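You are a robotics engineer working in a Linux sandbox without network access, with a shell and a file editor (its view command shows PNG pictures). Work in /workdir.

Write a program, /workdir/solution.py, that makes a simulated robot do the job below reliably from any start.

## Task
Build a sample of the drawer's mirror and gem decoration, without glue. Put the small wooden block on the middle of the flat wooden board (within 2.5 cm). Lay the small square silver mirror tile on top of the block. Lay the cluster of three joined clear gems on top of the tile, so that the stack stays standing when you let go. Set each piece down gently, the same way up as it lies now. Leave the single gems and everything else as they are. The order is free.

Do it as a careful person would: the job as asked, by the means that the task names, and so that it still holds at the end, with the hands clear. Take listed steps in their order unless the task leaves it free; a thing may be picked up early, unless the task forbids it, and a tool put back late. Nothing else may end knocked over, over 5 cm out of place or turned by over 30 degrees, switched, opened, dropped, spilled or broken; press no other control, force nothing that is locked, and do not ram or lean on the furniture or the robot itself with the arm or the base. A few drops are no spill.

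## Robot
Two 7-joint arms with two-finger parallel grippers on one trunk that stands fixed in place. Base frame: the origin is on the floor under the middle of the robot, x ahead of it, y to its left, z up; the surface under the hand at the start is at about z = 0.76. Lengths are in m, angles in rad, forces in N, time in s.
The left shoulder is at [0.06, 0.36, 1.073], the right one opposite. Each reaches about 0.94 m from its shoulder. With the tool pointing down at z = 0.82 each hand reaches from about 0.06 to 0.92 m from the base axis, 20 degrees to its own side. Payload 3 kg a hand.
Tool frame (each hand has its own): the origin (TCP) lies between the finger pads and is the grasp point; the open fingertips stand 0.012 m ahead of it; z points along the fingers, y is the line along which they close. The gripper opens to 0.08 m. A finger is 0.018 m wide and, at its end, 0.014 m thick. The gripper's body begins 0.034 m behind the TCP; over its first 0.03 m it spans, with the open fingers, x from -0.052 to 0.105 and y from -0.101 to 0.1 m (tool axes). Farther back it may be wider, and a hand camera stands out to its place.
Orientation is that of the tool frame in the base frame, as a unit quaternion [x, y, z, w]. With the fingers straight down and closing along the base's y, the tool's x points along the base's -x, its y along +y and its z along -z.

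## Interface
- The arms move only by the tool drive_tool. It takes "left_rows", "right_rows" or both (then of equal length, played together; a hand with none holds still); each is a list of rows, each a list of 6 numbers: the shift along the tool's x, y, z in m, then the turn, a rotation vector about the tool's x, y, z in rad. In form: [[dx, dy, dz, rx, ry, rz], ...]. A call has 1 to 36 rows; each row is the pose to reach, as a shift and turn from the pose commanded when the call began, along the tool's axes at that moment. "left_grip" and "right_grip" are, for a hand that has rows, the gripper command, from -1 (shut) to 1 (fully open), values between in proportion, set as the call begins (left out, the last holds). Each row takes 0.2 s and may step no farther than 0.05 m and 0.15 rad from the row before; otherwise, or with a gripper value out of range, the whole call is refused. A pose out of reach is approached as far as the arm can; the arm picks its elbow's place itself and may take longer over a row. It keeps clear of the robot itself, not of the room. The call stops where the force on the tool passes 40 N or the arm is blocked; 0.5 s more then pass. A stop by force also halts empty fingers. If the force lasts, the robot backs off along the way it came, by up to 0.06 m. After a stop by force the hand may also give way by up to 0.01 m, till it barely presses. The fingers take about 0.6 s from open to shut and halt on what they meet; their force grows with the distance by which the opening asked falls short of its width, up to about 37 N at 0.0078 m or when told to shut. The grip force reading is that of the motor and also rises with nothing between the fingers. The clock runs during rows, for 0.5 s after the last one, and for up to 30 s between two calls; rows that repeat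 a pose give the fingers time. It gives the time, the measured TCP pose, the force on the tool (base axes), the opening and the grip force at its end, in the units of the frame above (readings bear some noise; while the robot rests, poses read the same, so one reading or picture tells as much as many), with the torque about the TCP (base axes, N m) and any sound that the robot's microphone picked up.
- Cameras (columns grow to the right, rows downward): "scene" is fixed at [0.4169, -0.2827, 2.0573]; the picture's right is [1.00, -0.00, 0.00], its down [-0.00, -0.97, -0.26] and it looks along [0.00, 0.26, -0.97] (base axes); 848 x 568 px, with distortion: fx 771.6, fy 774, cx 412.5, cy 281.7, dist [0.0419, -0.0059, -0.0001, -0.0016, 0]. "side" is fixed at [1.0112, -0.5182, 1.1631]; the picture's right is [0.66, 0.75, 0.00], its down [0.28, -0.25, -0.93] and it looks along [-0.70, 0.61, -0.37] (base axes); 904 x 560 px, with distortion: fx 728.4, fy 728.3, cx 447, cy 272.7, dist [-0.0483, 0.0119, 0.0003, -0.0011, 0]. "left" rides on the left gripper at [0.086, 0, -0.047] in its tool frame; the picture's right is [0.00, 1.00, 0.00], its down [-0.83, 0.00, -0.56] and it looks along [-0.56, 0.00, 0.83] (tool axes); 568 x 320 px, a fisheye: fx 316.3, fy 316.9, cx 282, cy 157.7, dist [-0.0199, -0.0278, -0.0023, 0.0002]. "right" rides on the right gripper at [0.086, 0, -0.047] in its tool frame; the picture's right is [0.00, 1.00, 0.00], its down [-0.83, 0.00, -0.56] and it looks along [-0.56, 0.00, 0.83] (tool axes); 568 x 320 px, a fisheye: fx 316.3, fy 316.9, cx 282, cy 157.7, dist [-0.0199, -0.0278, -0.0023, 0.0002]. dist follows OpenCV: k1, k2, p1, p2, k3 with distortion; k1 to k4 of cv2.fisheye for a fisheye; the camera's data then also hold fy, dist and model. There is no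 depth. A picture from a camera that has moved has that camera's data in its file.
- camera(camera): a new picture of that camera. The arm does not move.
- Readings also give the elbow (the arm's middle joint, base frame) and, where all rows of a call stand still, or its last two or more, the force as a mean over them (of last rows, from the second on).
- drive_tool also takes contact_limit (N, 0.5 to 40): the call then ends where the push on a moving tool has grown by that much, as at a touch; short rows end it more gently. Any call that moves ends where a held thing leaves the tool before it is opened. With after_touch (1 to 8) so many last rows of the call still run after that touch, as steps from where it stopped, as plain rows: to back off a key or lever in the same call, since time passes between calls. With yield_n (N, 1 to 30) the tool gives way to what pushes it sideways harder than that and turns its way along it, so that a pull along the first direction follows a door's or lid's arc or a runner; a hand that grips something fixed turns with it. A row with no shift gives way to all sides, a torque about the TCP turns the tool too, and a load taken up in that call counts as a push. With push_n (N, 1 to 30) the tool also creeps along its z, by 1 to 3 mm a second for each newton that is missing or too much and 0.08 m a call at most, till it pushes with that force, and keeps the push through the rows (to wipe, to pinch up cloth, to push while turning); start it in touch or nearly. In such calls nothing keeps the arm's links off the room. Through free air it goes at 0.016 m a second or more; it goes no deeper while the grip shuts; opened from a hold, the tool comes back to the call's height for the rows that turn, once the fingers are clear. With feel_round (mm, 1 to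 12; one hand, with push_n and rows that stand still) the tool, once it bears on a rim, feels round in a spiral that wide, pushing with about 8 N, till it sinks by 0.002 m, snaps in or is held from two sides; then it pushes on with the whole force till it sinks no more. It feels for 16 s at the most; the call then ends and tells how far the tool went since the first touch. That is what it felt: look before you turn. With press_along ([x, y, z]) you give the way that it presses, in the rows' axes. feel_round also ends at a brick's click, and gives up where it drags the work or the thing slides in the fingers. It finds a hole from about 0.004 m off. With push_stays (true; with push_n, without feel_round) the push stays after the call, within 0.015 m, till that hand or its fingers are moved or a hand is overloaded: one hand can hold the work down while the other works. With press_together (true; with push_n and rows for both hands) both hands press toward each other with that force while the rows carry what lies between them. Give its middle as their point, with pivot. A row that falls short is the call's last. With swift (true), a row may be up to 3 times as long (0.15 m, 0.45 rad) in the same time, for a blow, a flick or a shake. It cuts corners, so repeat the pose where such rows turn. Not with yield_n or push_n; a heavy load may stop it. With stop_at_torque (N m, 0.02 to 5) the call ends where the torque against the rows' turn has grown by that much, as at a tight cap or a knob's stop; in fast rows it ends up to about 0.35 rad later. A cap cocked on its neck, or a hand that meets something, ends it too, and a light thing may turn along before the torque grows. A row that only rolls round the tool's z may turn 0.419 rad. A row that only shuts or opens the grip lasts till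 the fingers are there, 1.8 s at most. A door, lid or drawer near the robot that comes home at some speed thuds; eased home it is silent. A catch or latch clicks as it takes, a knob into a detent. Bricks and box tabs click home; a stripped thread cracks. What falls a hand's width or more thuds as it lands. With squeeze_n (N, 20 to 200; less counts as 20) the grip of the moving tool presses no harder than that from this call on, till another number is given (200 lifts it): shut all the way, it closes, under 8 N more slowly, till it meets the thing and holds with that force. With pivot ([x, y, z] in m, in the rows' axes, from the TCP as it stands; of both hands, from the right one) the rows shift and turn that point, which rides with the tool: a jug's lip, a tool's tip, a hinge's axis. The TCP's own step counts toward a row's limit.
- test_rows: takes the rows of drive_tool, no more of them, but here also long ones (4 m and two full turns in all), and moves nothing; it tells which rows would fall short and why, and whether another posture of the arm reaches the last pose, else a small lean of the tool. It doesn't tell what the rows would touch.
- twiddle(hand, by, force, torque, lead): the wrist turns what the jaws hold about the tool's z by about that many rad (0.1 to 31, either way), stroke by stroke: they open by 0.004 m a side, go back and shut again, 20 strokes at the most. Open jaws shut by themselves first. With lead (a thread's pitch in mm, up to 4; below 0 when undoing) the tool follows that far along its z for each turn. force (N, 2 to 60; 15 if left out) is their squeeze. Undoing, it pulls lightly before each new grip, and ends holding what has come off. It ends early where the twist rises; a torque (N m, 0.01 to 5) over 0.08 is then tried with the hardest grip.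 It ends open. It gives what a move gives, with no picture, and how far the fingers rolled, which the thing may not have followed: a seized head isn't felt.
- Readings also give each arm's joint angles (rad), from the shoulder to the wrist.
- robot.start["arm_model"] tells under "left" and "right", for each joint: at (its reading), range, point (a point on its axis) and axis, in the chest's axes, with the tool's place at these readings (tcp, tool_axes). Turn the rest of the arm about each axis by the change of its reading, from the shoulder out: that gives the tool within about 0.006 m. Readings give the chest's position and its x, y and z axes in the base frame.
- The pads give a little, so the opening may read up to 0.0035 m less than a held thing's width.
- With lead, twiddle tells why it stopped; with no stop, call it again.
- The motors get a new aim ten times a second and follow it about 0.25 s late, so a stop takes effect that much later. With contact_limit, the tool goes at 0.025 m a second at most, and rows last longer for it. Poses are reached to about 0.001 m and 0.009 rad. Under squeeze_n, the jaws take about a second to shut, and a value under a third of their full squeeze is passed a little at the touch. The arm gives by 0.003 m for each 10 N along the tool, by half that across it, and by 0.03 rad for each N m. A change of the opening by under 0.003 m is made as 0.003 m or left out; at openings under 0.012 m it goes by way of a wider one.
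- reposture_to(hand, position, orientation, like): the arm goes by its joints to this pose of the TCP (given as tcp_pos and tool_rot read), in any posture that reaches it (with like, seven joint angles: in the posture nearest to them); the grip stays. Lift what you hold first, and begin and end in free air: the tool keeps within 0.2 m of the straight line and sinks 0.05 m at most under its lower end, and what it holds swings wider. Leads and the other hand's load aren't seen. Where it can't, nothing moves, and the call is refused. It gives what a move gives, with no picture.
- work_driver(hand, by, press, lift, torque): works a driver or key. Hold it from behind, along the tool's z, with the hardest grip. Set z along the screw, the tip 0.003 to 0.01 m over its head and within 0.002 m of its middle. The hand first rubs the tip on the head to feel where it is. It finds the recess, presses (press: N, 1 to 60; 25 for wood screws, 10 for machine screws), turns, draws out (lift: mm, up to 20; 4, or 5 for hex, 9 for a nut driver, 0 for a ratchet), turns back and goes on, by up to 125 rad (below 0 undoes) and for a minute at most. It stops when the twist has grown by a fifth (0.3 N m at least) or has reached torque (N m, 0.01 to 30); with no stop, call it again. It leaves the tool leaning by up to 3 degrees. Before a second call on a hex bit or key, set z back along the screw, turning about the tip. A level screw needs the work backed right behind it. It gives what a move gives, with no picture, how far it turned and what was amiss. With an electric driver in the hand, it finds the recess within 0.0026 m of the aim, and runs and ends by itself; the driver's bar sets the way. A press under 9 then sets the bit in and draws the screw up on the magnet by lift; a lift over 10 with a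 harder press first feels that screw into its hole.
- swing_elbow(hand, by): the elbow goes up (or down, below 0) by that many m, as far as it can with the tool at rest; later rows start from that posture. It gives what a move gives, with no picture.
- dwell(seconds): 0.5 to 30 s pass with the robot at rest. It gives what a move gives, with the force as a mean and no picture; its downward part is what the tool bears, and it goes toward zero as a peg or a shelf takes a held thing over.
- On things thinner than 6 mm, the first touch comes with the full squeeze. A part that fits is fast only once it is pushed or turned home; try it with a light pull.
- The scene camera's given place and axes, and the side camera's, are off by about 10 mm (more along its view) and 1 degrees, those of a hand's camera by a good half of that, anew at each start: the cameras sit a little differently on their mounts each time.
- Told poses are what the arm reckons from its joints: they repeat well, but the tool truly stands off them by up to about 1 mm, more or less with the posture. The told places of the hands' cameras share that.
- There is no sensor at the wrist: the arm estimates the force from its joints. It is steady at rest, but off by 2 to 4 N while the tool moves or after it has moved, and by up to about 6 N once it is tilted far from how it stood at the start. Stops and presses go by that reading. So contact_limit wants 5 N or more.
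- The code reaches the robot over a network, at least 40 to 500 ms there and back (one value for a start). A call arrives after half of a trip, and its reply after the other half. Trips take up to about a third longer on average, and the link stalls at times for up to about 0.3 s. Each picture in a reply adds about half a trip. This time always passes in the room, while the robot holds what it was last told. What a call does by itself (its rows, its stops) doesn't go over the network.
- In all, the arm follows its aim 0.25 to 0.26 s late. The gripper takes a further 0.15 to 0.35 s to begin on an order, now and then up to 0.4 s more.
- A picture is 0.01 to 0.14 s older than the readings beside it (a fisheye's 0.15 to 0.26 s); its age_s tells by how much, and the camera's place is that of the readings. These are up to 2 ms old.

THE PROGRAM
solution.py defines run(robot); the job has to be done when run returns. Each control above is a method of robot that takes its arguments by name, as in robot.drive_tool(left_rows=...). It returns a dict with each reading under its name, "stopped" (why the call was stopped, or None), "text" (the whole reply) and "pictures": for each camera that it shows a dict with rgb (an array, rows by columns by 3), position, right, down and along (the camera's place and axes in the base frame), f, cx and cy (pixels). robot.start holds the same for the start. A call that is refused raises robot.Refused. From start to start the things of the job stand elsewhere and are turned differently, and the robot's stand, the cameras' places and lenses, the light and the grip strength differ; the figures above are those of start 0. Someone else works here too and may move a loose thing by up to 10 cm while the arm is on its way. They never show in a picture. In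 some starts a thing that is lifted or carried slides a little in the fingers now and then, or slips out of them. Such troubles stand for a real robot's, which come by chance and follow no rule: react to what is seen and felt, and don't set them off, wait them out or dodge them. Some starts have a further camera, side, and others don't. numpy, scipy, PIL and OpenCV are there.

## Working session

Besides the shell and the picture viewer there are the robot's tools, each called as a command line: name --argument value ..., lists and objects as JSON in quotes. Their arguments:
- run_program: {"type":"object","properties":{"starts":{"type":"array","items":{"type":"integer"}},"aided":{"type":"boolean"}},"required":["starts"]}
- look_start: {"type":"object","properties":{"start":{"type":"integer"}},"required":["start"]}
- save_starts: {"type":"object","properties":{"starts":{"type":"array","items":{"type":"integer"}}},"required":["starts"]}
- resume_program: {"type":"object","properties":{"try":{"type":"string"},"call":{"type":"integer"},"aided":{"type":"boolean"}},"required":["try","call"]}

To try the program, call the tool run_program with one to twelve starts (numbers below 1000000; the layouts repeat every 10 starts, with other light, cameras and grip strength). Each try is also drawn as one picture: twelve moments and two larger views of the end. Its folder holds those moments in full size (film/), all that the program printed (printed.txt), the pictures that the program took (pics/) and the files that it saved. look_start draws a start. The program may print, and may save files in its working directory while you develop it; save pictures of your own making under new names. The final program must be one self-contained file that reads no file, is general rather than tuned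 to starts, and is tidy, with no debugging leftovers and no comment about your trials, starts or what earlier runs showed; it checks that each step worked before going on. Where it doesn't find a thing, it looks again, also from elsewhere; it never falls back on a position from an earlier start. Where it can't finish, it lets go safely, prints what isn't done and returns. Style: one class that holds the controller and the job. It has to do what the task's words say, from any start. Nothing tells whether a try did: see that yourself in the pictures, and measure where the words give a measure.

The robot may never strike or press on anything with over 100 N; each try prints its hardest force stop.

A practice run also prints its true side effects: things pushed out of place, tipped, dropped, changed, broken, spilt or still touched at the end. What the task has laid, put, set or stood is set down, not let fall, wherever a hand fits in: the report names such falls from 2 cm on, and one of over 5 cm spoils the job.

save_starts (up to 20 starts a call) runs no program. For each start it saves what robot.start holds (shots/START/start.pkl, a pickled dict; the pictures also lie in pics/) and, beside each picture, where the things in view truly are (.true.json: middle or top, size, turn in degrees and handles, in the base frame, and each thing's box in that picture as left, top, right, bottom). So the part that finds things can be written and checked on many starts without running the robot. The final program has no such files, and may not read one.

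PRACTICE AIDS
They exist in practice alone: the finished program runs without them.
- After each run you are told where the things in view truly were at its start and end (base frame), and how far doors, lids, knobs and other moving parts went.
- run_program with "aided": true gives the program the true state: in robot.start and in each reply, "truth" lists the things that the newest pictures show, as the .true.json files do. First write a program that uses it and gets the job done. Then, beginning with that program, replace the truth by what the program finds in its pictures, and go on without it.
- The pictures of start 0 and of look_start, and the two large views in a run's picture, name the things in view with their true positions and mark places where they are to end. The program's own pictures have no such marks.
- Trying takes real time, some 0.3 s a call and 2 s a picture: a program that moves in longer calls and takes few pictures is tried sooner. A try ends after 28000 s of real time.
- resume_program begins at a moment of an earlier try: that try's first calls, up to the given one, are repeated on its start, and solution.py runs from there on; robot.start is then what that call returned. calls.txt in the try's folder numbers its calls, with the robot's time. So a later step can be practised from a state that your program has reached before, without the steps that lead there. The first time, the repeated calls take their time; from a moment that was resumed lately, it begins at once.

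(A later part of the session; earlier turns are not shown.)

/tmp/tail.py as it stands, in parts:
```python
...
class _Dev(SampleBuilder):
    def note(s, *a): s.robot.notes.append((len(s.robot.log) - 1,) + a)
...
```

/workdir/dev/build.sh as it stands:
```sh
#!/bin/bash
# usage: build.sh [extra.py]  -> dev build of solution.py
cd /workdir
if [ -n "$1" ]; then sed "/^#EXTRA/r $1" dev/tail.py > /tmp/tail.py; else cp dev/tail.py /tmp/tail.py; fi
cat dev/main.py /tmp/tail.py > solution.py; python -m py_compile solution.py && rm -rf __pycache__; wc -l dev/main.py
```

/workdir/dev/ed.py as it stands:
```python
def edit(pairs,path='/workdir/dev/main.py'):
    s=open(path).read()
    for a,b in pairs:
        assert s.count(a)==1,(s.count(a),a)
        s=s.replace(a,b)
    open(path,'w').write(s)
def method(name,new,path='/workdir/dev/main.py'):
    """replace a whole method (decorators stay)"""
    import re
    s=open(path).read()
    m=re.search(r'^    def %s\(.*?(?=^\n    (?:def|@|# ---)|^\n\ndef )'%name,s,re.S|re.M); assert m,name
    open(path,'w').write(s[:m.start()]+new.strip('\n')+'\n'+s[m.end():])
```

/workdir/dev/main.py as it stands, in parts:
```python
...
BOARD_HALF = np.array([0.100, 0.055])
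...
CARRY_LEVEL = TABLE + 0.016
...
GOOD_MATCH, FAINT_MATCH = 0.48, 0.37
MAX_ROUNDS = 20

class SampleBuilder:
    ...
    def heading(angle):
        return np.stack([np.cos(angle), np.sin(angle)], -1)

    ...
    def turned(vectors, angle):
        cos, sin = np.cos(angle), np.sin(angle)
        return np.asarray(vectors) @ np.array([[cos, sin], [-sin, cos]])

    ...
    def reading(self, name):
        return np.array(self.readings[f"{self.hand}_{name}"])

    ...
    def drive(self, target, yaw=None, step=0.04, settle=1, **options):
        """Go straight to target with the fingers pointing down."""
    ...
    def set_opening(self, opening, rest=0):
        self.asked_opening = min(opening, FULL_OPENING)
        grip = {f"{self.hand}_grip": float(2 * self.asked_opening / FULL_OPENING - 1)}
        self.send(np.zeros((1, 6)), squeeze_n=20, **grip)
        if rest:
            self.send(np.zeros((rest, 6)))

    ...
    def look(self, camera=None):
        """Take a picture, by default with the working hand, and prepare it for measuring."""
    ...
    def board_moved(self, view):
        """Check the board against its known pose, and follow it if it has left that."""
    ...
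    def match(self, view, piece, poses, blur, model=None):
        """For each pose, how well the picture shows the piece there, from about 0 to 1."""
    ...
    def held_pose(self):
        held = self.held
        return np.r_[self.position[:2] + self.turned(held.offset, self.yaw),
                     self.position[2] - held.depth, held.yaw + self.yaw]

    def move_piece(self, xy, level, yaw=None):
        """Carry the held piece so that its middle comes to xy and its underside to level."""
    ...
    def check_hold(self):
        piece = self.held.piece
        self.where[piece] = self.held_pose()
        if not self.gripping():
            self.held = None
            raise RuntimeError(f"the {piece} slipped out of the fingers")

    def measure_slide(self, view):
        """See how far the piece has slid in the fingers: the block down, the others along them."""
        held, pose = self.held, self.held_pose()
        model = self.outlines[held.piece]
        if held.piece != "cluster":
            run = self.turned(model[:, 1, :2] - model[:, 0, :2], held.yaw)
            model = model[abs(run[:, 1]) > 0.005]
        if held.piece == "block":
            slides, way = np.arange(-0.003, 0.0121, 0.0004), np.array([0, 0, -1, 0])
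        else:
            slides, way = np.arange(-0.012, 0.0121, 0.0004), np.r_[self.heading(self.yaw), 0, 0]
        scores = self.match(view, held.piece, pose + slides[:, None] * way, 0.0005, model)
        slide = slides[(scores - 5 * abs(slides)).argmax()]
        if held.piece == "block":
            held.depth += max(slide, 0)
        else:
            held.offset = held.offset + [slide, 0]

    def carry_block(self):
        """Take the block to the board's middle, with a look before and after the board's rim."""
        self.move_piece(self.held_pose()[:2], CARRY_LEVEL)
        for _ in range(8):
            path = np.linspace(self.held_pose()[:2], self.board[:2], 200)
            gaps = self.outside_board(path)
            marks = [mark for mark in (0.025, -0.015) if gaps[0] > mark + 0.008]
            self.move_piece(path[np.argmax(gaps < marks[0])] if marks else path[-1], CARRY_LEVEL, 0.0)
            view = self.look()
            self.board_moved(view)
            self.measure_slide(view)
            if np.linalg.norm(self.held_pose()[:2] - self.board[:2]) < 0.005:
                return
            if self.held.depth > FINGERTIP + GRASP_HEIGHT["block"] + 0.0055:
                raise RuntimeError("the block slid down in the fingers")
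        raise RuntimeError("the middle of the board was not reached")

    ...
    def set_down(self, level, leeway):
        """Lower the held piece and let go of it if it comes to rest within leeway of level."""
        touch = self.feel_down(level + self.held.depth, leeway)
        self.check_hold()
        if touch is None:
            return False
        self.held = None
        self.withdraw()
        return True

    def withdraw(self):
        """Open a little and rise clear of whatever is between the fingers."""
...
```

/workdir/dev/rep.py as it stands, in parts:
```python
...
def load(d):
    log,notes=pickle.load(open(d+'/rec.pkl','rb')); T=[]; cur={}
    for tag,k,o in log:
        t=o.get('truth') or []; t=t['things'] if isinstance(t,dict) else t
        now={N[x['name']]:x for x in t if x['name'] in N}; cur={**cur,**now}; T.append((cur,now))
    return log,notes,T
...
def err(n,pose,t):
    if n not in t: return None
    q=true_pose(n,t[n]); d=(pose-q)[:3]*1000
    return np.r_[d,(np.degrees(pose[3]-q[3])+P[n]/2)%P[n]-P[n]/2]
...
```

View /tmp/m.png

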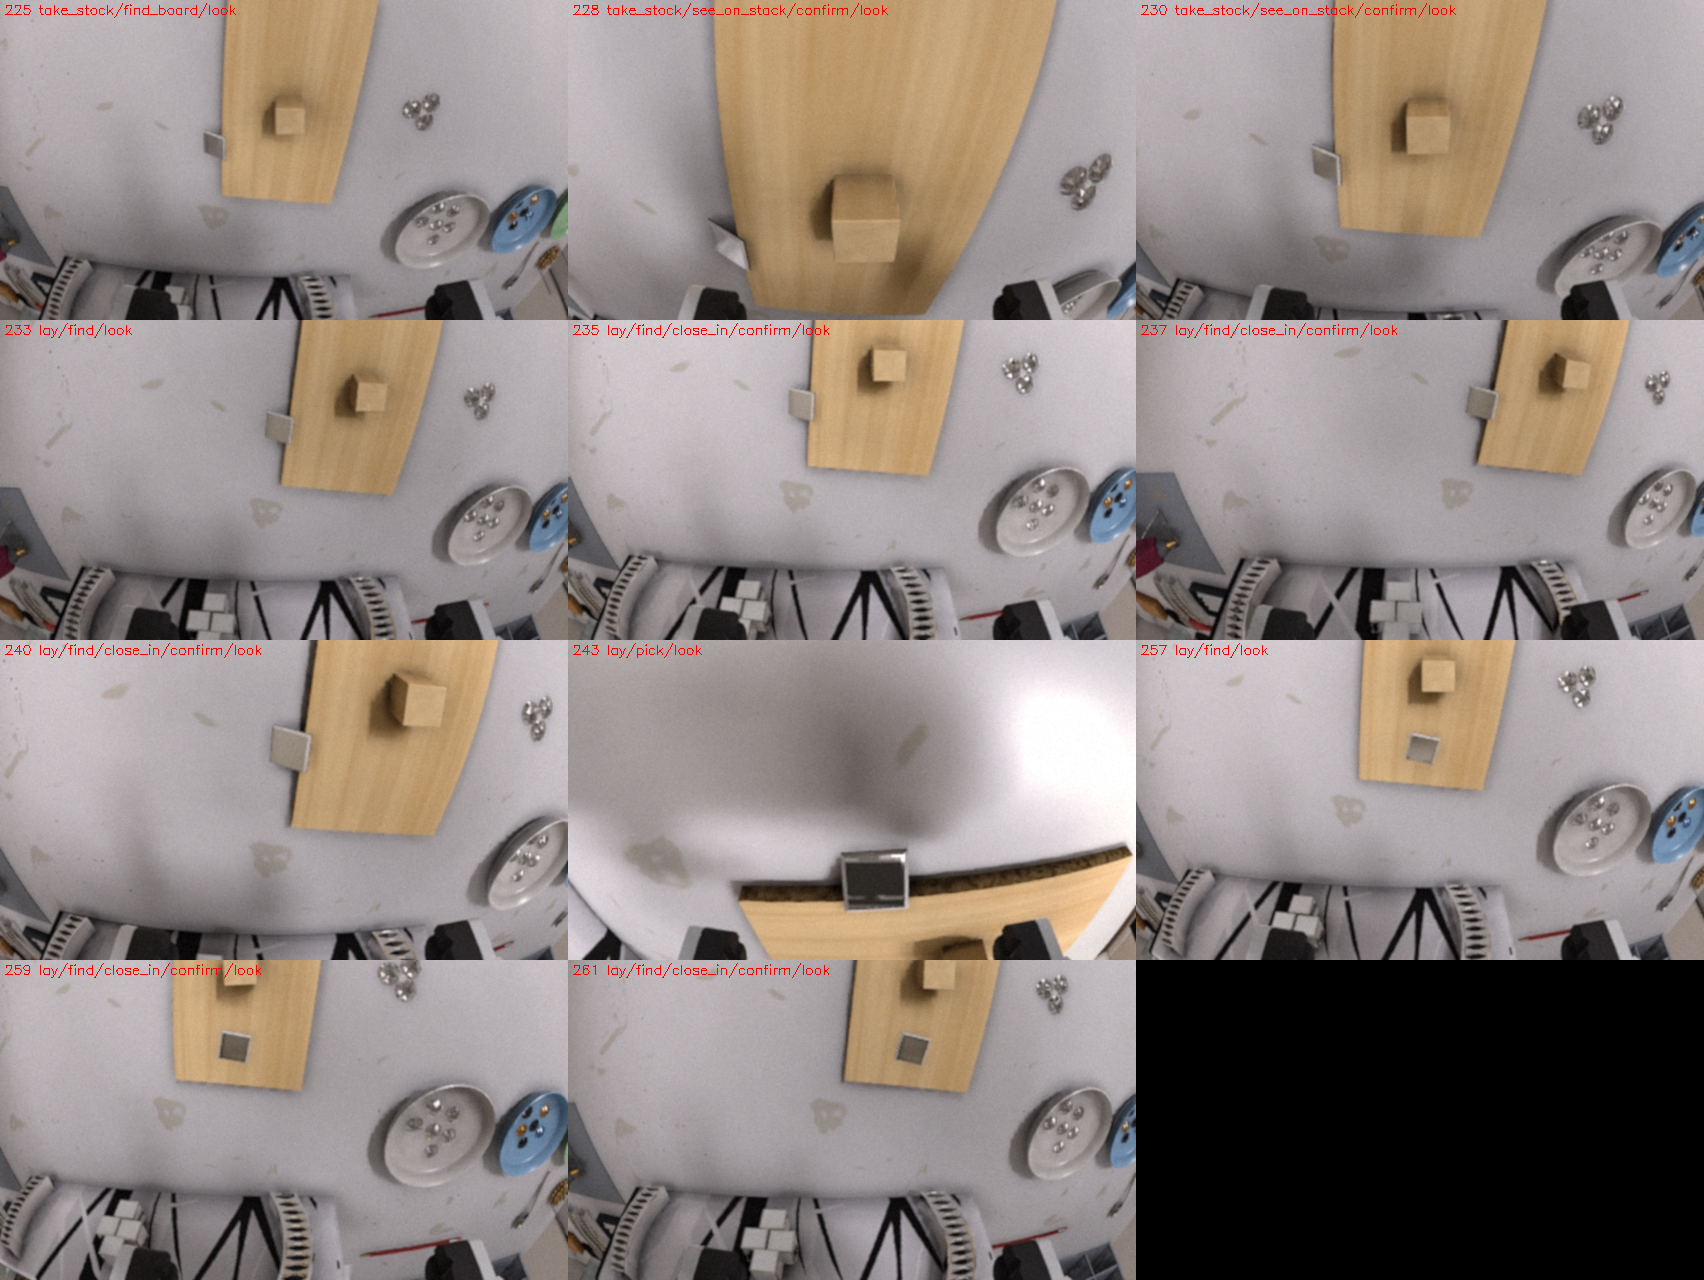

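```bash
cd /workdir; python - <<'E'
import sys; sys.path.insert(0,'dev')
from ed import *
method('measure_slide','''
    def measure_slide(self, view):
        """See how far the piece has slid: the block down the fingers, the tile across them."""
        held, pose = self.held, self.held_pose()
        edges = self.outlines[held.piece]
        run = self.turned(edges[:, 1, :2] - edges[:, 0, :2], held.yaw)
        if held.piece == "block":
            slides, way = np.arange(-0.003, 0.0121, 0.0004), np.array([0, 0, -1, 0])
        else:
            slides, way = np.arange(-0.012, 0.0121, 0.0004), np.r_[self.heading(self.yaw), 0, 0]
        scores = self.match(view, held.piece, pose + slides[:, None] * way, 0.0005, edges[abs(run[:, 1]) > 0.005])
        slide = slides[(scores - 5 * abs(slides)).argmax()]
        if held.piece == "block":
            held.depth += max(slide, 0)
        else:
            held.offset = held.offset + [slide, 0]
''')
edit([('''        view = self.look()
        self.measure_slide(view)
        moved = self.board_moved(view)
''','''        view = self.look()
        if piece == "tile":
            self.measure_slide(view)
        moved = self.board_moved(view)
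'''),
('''        if touch is None:
            return False
        self.held = None
''','''        if touch is None:
            return False
        if self.held.piece == "tile":
            # A fingertip may bear on the block as well, and would drag it along as it opens.
            self.drive(self.position + [0, 0, 0.001])
        self.held = None
''')])
E
cat > dev/x_drop.py <<'E'
    DROPS={'block':1,'tile':3,'cluster':3}
    def dropping(s):
        piece=s.held.piece; s.dropped=getattr(s,'dropped',Counter())
        if s.dropped[piece]>=s.DROPS[piece]: return
        s.dropped[piece]+=1
        s.rng=getattr(s,'rng',None) or np.random.default_rng(int(abs(s.robot.start['left_tcp_pos'][0])*1e5))
        here=s.held_pose()[:2]; loc=s.turned(here-s.board[:2],-s.board[2])
        k=(abs(loc)-BOARD_HALF).argmax(); p=np.clip(loc+s.rng.uniform(-.02,.02,2),-BOARD_HALF,BOARD_HALF)
        p[k]=np.sign(loc[k])*(BOARD_HALF[k]+s.rng.uniform(0.0,{'block':.011,'tile':.013,'cluster':.018}[piece]))
        xy=s.board[:2]+s.turned(p,s.board[2])
        s.move_piece(here,CARRY_LEVEL); s.move_piece(xy,CARRY_LEVEL,s.rng.uniform(-.6,.6))
        s.set_opening(s.reading('width')+0.006,rest=2); s.note('DROP',piece)
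        s.check_hold()
    def carry_block(s): s.dropping(); super().carry_block()
    def carry_to_stack(s): s.dropping(); super().carry_to_stack()
E
sed -i 's/^MAX_ROUNDS = 20/MAX_ROUNDS = 24/' dev/main.py; dev/build.sh dev/x_drop.py
```

```text
1019 dev/main.py
```

run_program --starts '[2,4,6,9]' --aided true

```text
start 2: the program ran to its end; ended at 1296 s after 678 calls; force stops 0; side effects: none; picture: runs/012_start2/film.png
truly, at the start (base frame, m): wooden block middle [0.584, 0.368, 0.772], turned -97.0 degrees; trial board middle [0.673, 0.028, 0.764], turned 162.0 degrees; mirror tile middle [0.657, -0.335, 0.761], turned 90.0 degrees; gem cluster middle [0.748, 0.151, 0.763], turned 76.0 degrees; clear gem middle [0.878, 0.313, 0.767], turned -137.0 degrees; clear gem middle [0.886, 0.338, 0.767], turned 154.0 degrees; clear gem middle [0.899, 0.297, 0.767], turned -8.0 degrees; white dish middle [0.905, 0.325, 0.773], turned -90.0 degrees; clear gem middle [0.907, 0.321, 0.767], turned -133.0 degrees; clear gem middle [0.914, 0.343, 0.767], turned -67.0 degrees; black gem middle [0.882, 0.455, 0.767], turned 67.0 degrees; clear gem middle [0.935, 0.327, 0.767], turned -128.0 degrees; orange gem middle [0.88, 0.492, 0.767], turned 91.0 degrees; orange gem middle [0.909, 0.459, 0.767], turned -83.0 degrees; blue dish middle [0.905, 0.475, 0.773], turned -90.0 degrees; black gem middle [0.902, 0.481, 0.767], turned -136.0 degrees
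truly, at the end (base frame, m): wooden block middle [0.674, 0.029, 0.78], turned -90.0 degrees; trial board middle [0.673, 0.028, 0.764], turned 162.0 degrees; mirror tile middle [0.67, 0.028, 0.792], turned 0.0 degrees; gem cluster middle [0.788, 0.006, 0.767], turned 31.0 degrees
truly, parts that move: glue gun switch slides from 0 (shut) to 10 (open) mm: 0 at the start, 0 to 0 on the way, 0 at the end; glue gun trigger slides from 0 (shut) to 14 (open) mm: -0 at the start, -0 to -0 on the way, -0 at the end
Trying again: the block slipped out of the fingers.
Trying again: the tile slipped out of the fingers.
Trying again: the tile slipped out of the fingers.
Trying again: the tile slipped out of the fingers.
Trying again: the fingers missed the tile.
Trying again: the fingers missed the tile.
Trying again: the fingers missed the tile.
Trying again: the cluster slipped out of the fingers.
Trying again: the left hand does not reach [0.79 0.01 0.79].
Trying again: the fingers missed the cluster.
Trying again: the fingers did not come down beside the cluster.
Giving up: the cluster was not found.
Not done: the cluster could not be put in place.
calls 679 pics 208 cpu 70

start 4: the program ran to its end; ended at 1451 s after 742 calls; force stops 0; side effects: none; picture: runs/012_start4/film.png
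truly, at the start (base frame, m): wooden block middle [0.661, 0.171, 0.772], turned -172.0 degrees; trial board middle [0.616, -0.062, 0.764], turned -51.0 degrees; mirror tile middle [0.701, -0.425, 0.761], turned -85.0 degrees; gem cluster middle [0.684, 0.273, 0.763], turned 104.0 degrees; glue gun switch middle [0.855, -0.452, 0.887], slid to 0.0 (shut 0.0, open 0.01); glue stick middle [0.855, -0.502, 0.893], turned -90.0 degrees; hot glue gun middle [0.855, -0.478, 0.832], turned 90.0 degrees; glue gun trigger middle [0.855, -0.48, 0.808], slid to -0.0 (shut 0.0, open 0.014); clear gem middle [0.778, 0.263, 0.767], turned -137.0 degrees; clear gem middle [0.799, 0.247, 0.767], turned -8.0 degrees; clear gem middle [0.786, 0.288, 0.767], turned 154.0 degrees; silicone mat middle [0.855, -0.45, 0.761], turned -90.0 degrees; white dish middle [0.805, 0.275, 0.773], turned -90.0 degrees; clear gem middle [0.807, 0.271, 0.767], turned -133.0 degrees; clear gem middle [0.814, 0.293, 0.767], turned -67.0 degrees; clear gem middle [0.835, 0.277, 0.767], turned -128.0 degrees
truly, at the end (base frame, m): wooden block middle [0.621, -0.092, 0.781], turned 179.0 degrees; trial board middle [0.616, -0.093, 0.764], turned -51.0 degrees; mirror tile middle [0.621, -0.093, 0.794], turned 1.0 degrees; gem cluster middle [0.622, -0.089, 0.798], turned 179.0 degrees
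truly, parts that move: glue gun switch slides from 0 (shut) to 10 (open) mm: 0 at the start, 0 to 0 on the way, 0 at the end; glue gun trigger slides from 0 (shut) to 14 (open) mm: -0 at the start, -0 to -0 on the way, -0 at the end
Trying again: the block is no longer where it was.
Trying again: the block slipped out of the fingers.
Trying again: the tile slipped out of the fingers.
Trying again: the tile slipped out of the fingers.
Trying again: the fingers missed the tile.
Trying again: the tile slipped out of the fingers.
Trying again: the cluster slipped out of the fingers.
Trying again: the cluster slipped out of the fingers.
Trying again: the cluster slipped out of the fingers.
Done: block, tile and cluster stand stacked on the middle of the board.
calls 743 pics 215 cpu 99

start 6: the program ran to its end; ended at 909 s after 558 calls; force stops 0; side effects: none; picture: runs/012_start6/film.png
truly, at the start (base frame, m): wooden block middle [0.562, 0.497, 0.772], turned -118.0 degrees; trial board middle [0.66, 0.05, 0.764], turned 13.0 degrees; mirror tile middle [0.496, -0.22, 0.761], turned 26.0 degrees; gem cluster middle [0.504, 0.289, 0.763], turned -173.0 degrees; clear gem middle [0.728, 0.313, 0.767], turned -137.0 degrees; clear gem middle [0.736, 0.338, 0.767], turned 154.0 degrees; clear gem middle [0.749, 0.297, 0.767], turned -8.0 degrees; white dish middle [0.755, 0.325, 0.773], turned -90.0 degrees; clear gem middle [0.757, 0.321, 0.767], turned -133.0 degrees; clear gem middle [0.764, 0.343, 0.767], turned -67.0 degrees; black gem middle [0.732, 0.455, 0.767], turned 67.0 degrees; orange gem middle [0.73, 0.492, 0.767], turned 91.0 degrees; clear gem middle [0.785, 0.327, 0.767], turned -128.0 degrees; orange gem middle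 [0.759, 0.459, 0.767], turned -83.0 degrees; blue dish middle [0.755, 0.475, 0.773], turned -90.0 degrees; black gem middle [0.752, 0.481, 0.767], turned -136.0 degrees
truly, at the end (base frame, m): wooden block middle [0.663, 0.05, 0.78], turned 174.0 degrees; trial board middle [0.661, 0.049, 0.764], turned 14.0 degrees; mirror tile middle [0.661, 0.051, 0.792], turned 0.0 degrees; gem cluster middle [0.661, 0.054, 0.796], turned -179.0 degrees; hot glue gun plug middle [0.51, -0.938, 0.93], turned 180.0 degrees
truly, parts that move: glue gun switch slides from 0 (shut) to 10 (open) mm: 0 at the start, 0 to 0 on the way, 0 at the end; glue gun trigger slides from 0 (shut) to 14 (open) mm: -0 at the start, -0 to -0 on the way, -0 at the end
Trying again: the block slipped out of the fingers.
Trying again: the tile is no longer where it was.
Trying again: the tile slipped out of the fingers.
Trying again: the tile slipped out of the fingers.
Trying again: the tile slipped out of the fingers.
Trying again: the cluster slipped out of the fingers.
Trying again: the cluster slipped out of the fingers.
Trying again: the cluster slipped out of the fingers.
Done: block, tile and cluster stand stacked on the middle of the board.
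calls 559 pics 133 cpu 47

start 9: the program ran to its end; ended at 898 s after 544 calls; force stops 0; side effects: none; picture: runs/012_start9/film.png
truly, at the start (base frame, m): wooden block middle [0.44, 0.295, 0.772], turned -107.0 degrees; trial board middle [0.571, -0.059, 0.764], turned 116.0 degrees; mirror tile middle [0.503, -0.212, 0.761], turned -133.0 degrees; gem cluster middle [0.591, 0.187, 0.763], turned 100.0 degrees; clear gem middle [0.728, 0.263, 0.767], turned -137.0 degrees; clear gem middle [0.736, 0.288, 0.767], turned 154.0 degrees; white dish middle [0.755, 0.275, 0.773], turned -90.0 degrees; clear gem middle [0.749, 0.247, 0.767], turned -8.0 degrees; clear gem middle [0.757, 0.271, 0.767], turned -133.0 degrees; clear gem middle [0.764, 0.293, 0.767], turned -67.0 degrees; black gem middle [0.732, 0.405, 0.767], turned 67.0 degrees; clear gem middle [0.785, 0.277, 0.767], turned -128.0 degrees; orange gem middle [0.759, 0.409, 0.767], turned -83.0 degrees; orange gem middle [0.73, 0.442, 0.767], turned 91.0 degrees; glue gun switch middle [0.805, -0.452, 0.887], slid to 0.0 (shut 0.0, open 0.01); blue dish middle [0.755, 0.425, 0.773], turned -90.0 degrees
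truly, at the end (base frame, m): wooden block middle [0.571, -0.062, 0.781], turned -90.0 degrees; trial board middle [0.574, -0.062, 0.764], turned 116.0 degrees; mirror tile middle [0.574, -0.061, 0.794], turned -90.0 degrees; gem cluster middle [0.573, -0.059, 0.798], turned 177.0 degrees
truly, parts that move: glue gun switch slides from 0 (shut) to 10 (open) mm: 0 at the start, 0 to 0 on the way, 0 at the end; glue gun trigger slides from 0 (shut) to 14 (open) mm: -0 at the start, -0 to -0 on the way, -0 at the end
Trying again: the block slipped out of the fingers.
Trying again: the tile slipped out of the fingers.
Trying again: the tile slipped out of the fingers.
Trying again: the tile slipped out of the fingers.
Trying again: the tile slipped out of the fingers.
Trying again: the cluster slipped out of the fingers.
Trying again: the cluster slipped out of the fingers.
Trying again: the cluster slipped out of the fingers.
Done: block, tile and cluster stand stacked on the middle of the board.
calls 545 pics 135 cpu 46
```

```bash
cd /workdir; cat > dev/ev.py <<'E'
"""ev.py RUN [i0 i1]: compact story of a run"""
import sys; sys.path.insert(0,'/workdir/dev')
from rep import *
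a=sys.argv[2:]; i0,i1=(int(a[0]),int(a[1])) if a else (0,9999)
log,notes,T=load(sys.argv[1]); by={}; prev={}
for n in notes: by.setdefault(n[0],[]).append(n[1:])
def phase(tag):
    for k in('calibrate','take_stock','find_board','set_aside','dropping','let_go','set_down','carry','pick','see_on_stack','find','park','survey'):
        if k in tag: return k
    return tag
cur=None; buf=[]; pics=0
def flush(i):
    global buf,pics
    s=''
    for n,x in T[i][0].items():
        key=(np.array(x['centre']),x['yaw'],x['tilt'])
        if n not in prev or np.linalg.norm(prev[n][0]-key[0])>0.0025 or abs(prev[n][2]-key[2])>3 or abs((prev[n][1]-key[1]+180)%360-180)>6:
            s+=f" |{n[:2]} {' '.join('%.0f'%(1000*v) for v in key[0])} y{key[1]:.0f}"+(f" t{key[2]}" if key[2]>2 else ''); prev[n]=key
    if cur and i0<=start<=i1 and (s or buf): print(start,cur+(f'[{pics}]' if pics>4 else ''),' '.join(buf[-5:]),s)
    buf=[]; pics=0
for i,(tag,k,o) in enumerate(log):
    p=phase(tag)
    if p!=cur: flush(max(i-1,0)); cur=p; start=i
    pics+='camera' in k
    if o.get('stopped') and 'feel_down' not in tag: buf.append('STOP')
    F=[n for n in by.get(i,[]) if n[0] in('fit','held')]
    for n in F:
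        e=err(n[2],n[4],T[i][0]); far=e is None or np.hypot(*e[:2])>20
        if not far or n[1]!='<listcomp>' and n[1]!='spot' and n[3]>0.45 or cur!='find': buf.append(f"{n[2][0]}{n[3]:.2f}"+('(far)' if far else '(%.0f %.0f %.0f)'%tuple(e[:3])))
    for n in by.get(i,[]):
        if n[0]=='board' and n[2]: buf.append('BOARDMOVED')
        if n[0]=='cal' and not n[2]: buf.append('CALFAIL')
        if n[0]=='grasp': buf.append(n[1])
flush(len(log)-1)
E
python dev/ev.py runs/012_start2 | cut -c1-170
```

```text
22 find b0.68(0 1 0) b0.69(0 0 0) b0.63(1 0 0) b0.71(1 0 0) 
32 pick b0.83(2 0 0) 
40 lay/move_piece/move   |bl 597 123 789 y-117
42 lay/set_opening   |bl 584 134 771 y-141 t90
50 find b0.57(-1 0 1) b0.67(-1 0 1) b0.60(-1 0 1) b0.57(-1 1 1) 
59 pick b0.60(-0 1 1) 
67 carry b0.00(-0 0 1) b0.00(-1 0 1)  |bl 674 28 787 y-90 t90
72 set_down   |bl 674 28 780 y-90 t90
75 see_on_stack b0.63(-2 1 1) b0.75(-1 1 1) 
99 find t0.89(0 -0 0) t0.88(0 -0 0) t0.91(0 -0 0) t0.87(-0 -0 0) 
109 pick t0.48(-1 -0 0) 
117 lay/move_piece/move   |ti 732 -61 776 y59
119 lay/set_opening   |ti 731 -65 761 y68
123 take_stock b0.67(-3 1 1) b0.65(-2 1 1) 
132 find t0.78(-1 1 0) t0.78(-1 1 0) t0.73(-1 0 0) t0.74(-1 1 0) 
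142 pick t0.67(-2 -1 0) 
151 lay/move_piece/move   |ti 730 -51 777 y-10
153 lay/set_opening   |ti 728 -58 766 y-19 t24
157 take_stock b0.69(-3 1 1) b0.63(-2 1 1) 
166 find t0.52(1 2 -5) t0.46(1 -0 -5) t0.53(-0 3 -5) t0.54(1 1 -5) 
176 pick t0.61(1 3 -5) 
185 set_aside   |ti 734 8 770 y-16
191 find t0.92(1 0 0) t0.94(1 1 0) t0.93(1 0 0) t0.83(1 1 0) 
203 pick t0.85(2 -0 0) 
212 lay/move_piece/move   |ti 759 -21 776 y21
214 lay/set_opening   |ti 759 -20 770 y22
218 take_stock b0.62(-2 -0 1) b0.79(-1 -0 1) 
227 find t0.67(2 -0 -9) t0.66(-2 0 0) t0.62(2 -1 -9) t0.69(1 2 -9) t0.60(4 -1 -9) 
238 pick t0.68(3 -1 -9) 
249 take_stock b0.72(-3 -0 1) b0.63(-2 -0 1) 
258 find t0.66(4 -0 -9) t0.65(-0 0 0) t0.63(3 -1 -9) t0.63(1 1 -9) t0.60(4 -1 -9) 
268 pick t0.62(2 -1 -9) 
279 take_stock b0.62(-3 -0 1) b0.65(-3 -0 1) 
288 find t0.67(3 1 -9) t0.66(-1 0 0) t0.64(3 -2 -9) t0.64(1 2 -9) t0.60(4 -0 -9) 
298 pick t0.61(2 0 -9) 
309 take_stock b0.66(-3 -0 1) b0.64(-3 -1 1) 
318 find t0.68(2 -0 -9) t0.68(-2 1 0) t0.62(-1 1 0) t0.67(-1 -0 0) t0.64(-1 -1 0) 
328 pick t0.58(-1 -1 0) 
337 carry t0.00(0 1 -1) b0.49(-3 -0 1)  |ti 670 27 800 y0
342 set_down   |ti 670 28 792 y0
347 see_on_stack t0.76(-3 -1 2) t0.94(-3 0 2) 
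352 find c0.75(0 1 0) c0.80(-0 1 0) c0.72(-0 -0 0) c0.72(0 1 0) 
363 pick c0.71(0 1 0) 
372 lay/move_piece/move   |cl 731 82 778 y41
374 lay/set_opening   |cl 733 83 763 y40
378 take_stock t0.80(-1 0 2) t0.89(-0 0 2) 
387 find c0.58(-0 -1 0) c0.57(-0 1 0) c0.60(-1 -1 0) c0.59(-0 1 0) 
397 pick c0.59(1 2 0) 
406 set_aside   |cl 737 7 772 y42
411 find c0.74(-0 1 0) c0.73(-0 0 0) c0.73(-0 0 0) c0.73(-0 1 0) 
422 pick c0.72(1 0 0) 
431 lay/move_piece/move   |cl 784 8 778 y45
434 let_go   |cl 784 7 768 y44 t18
438 take_stock t0.83(-1 0 2) t0.92(-0 1 2) 
447 find[19] c0.44(-8 7 4) c0.44(-3 2 4) c0.51(-5 1 4) c0.47(-5 1 4) c0.50(-4 2 4) 
487 pick c0.47(-3 1 4)  |cl 787 6 767 y32 t18
500 take_stock t0.85(-1 0 2) t0.91(-0 -0 2) 
509 find[18] c0.47(far) c0.47(-9 4 5) c0.45(-5 4 5) c0.47(-6 2 5) c0.49(-5 2 5) 
548 pick c0.53(-5 0 5) 
557 take_stock t0.85(-1 0 2) t0.88(-0 0 2) 
566 find[53] c0.48(-6 1 5) c0.47(-7 3 5) c0.46(-5 3 5) c0.29(-3 -16 -4) c0.30(-5 -15 -4) 
```

```bash
cd /workdir; python dev/ev.py runs/012_start4 | cut -c1-170 | grep -v "take_stock [^|]*$"
```

```text
22 find b0.85(-1 0 0) b0.86(-1 0 0) b0.86(-0 -0 0) b0.88(-1 0 0) 
32 pick b-0.44(far)  |bl 734 218 772 y-170
39 find b0.88(-0 -0 0) b0.25(-17 -4 0) b0.89(-1 -0 0) b0.88(-0 -0 0) b0.89(-1 0 0) 
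48 pick b0.90(-0 0 0) 
56 lay/move_piece/move   |bl 597 51 789 y166
58 lay/set_opening   |bl 602 52 780 y165 t10
60 let_go   |bl 605 53 778 y170 t29
66 find[7] b0.32(-3 -7 -6) b0.47(-2 -6 3) b0.52(-3 0 3) b0.57(0 -1 3) b0.54(-2 -0 3) 
81 pick b0.51(-7 6 3)  |bl 606 56 778 y170 t20
89 carry b0.00(-8 1 2) BOARDMOVED b0.00(-8 0 2) BOARDMOVED b0.00(-8 0 2)  |bl 624 -87 785 y178 t13 |bo 617 -88 764 y-51
96 set_down   |bl 622 -89 781 y179
100 see_on_stack b0.60(0 1 0) b0.74(-1 1 0) 
125 find t0.65(2 -2 0) t0.82(1 -2 0) t0.78(1 -2 0) t0.74(2 -2 0) 
135 pick t0.55(1 -2 0) 
144 lay/move_piece/move   |ti 644 -211 777 y-113
146 lay/set_opening   |ti 646 -214 761 y-120
159 find t0.78(2 -2 0) t0.76(2 -1 0) t0.77(2 -2 0) t0.76(1 -1 0) 
169 pick t0.48(1 -2 0) 
178 set_aside   |ti 656 -139 770 y-120
184 find t0.91(1 -2 0) t0.93(0 -2 0) t0.89(1 -2 0) t0.87(1 -2 0) 
195 pick t0.70(2 -2 0) 
204 lay/move_piece/move   |ti 667 -183 776 y-96
206 lay/set_opening   |ti 669 -186 767 y-98 t20
219 find[5] t0.44(2 1 -6) t0.47(4 -2 -6) t0.51(2 0 -6) t0.48(3 -1 -6) t0.50(5 -1 -6) 
231 pick t0.57(-2 -4 -6)  |ti 668 -179 769 y-66 t32
240 let_go   |ti 673 -184 766 y-55 t23
251 find[75] t0.33(2 -0 -5) t0.45(2 -4 -5) t0.45(1 1 -5) t0.50(0 1 -5) t0.56(1 2 -5) 
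409 pick t0.42(2 -1 -5) 
418 set_aside   |ti 657 -140 770 y-50
424 find t0.83(1 -1 0) t0.88(1 -1 0) t0.80(1 -1 0) t0.80(1 -1 0) 
435 pick t0.74(1 -1 0) 
444 lay/move_piece/move   |ti 674 -186 777 y-22
446 lay/set_opening   |ti 675 -188 766 y-23 t21
459 find[5] t0.18(4 6 -5) t0.63(1 1 -5) t0.60(3 -0 -5) t0.57(-0 1 -5) t0.61(1 1 -5) 
471 pick t0.55(8 -6 -5) 
480 set_aside   |ti 658 -142 770 y-26
486 find t0.85(0 -1 0) t0.89(0 -1 0) t0.81(0 -2 0) t0.79(0 -2 0) 
497 pick t0.72(1 -2 0) 
506 carry t0.00(1 0 -1) b0.62(2 -1 0)  |ti 621 -90 799 y0
513 set_down   |ti 621 -90 794 y0
517 see_on_stack t0.74(2 -1 0) t0.78(1 -1 0) 
522 find c0.78(-2 1 0) c0.79(-1 1 0) c0.75(-1 1 0) c0.72(-2 1 0) 
533 pick c0.68(-1 1 0) 
542 lay/move_piece/move   |cl 612 27 780 y106
544 lay/set_opening   |cl 617 30 767 y105 t16
557 find[6] c0.57(-1 -2 -4) c0.47(-1 -1 -4) c0.46(2 -4 -4) c0.46(2 -2 -4) c0.54(-0 -2 -4) 
572 pick c0.51(3 3 -4) 
581 set_aside   |cl 580 -36 772 y104
586 find c0.74(-1 2 0) c0.76(-1 1 0) c0.74(-1 1 0) c0.74(-1 2 0) 
597 pick c0.72(-1 2 0)  |bo 617 -91 764 y-51
606 lay/move_piece/move   |cl 553 -5 780 y155
608 lay/set_opening   |cl 550 0 768 y162 t20
621 find c0.54(1 1 -5) c0.53(-0 -0 -5) c0.55(1 -0 -5) c0.56(4 -2 -5) 
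631 pick c0.46(1 -1 -5) 
640 set_aside   |cl 573 -34 772 y161
645 find c0.77(-1 1 0) c0.74(-1 1 0) c0.76(-1 1 0) c0.73(-1 2 0) 
656 pick c0.73(-1 1 0)  |bl 621 -92 781 y179 |ti 621 -93 794 y1
665 lay/move_piece/move   |cl 555 6 779 y154
667 lay/set_opening   |cl 554 7 767 y157 t17
680 find c0.55(3 0 -4) c0.54(-1 -2 -4) c0.56(1 1 -4) c0.56(0 0 -4) 
690 pick c0.47(-0 1 -4) 
699 set_aside   |cl 576 -38 772 y157
704 find c0.77(-2 2 0) c0.72(-2 1 0) c0.78(-1 1 0) c0.74(-2 2 0) 
715 pick c0.72(-2 2 0) 
724 carry t0.86(-1 2 0)  |cl 622 -88 805 y179
731 set_down   |cl 622 -89 798 y179
734 see_on_stack c0.65(-1 1 0) c0.71(-1 1 0) 
```

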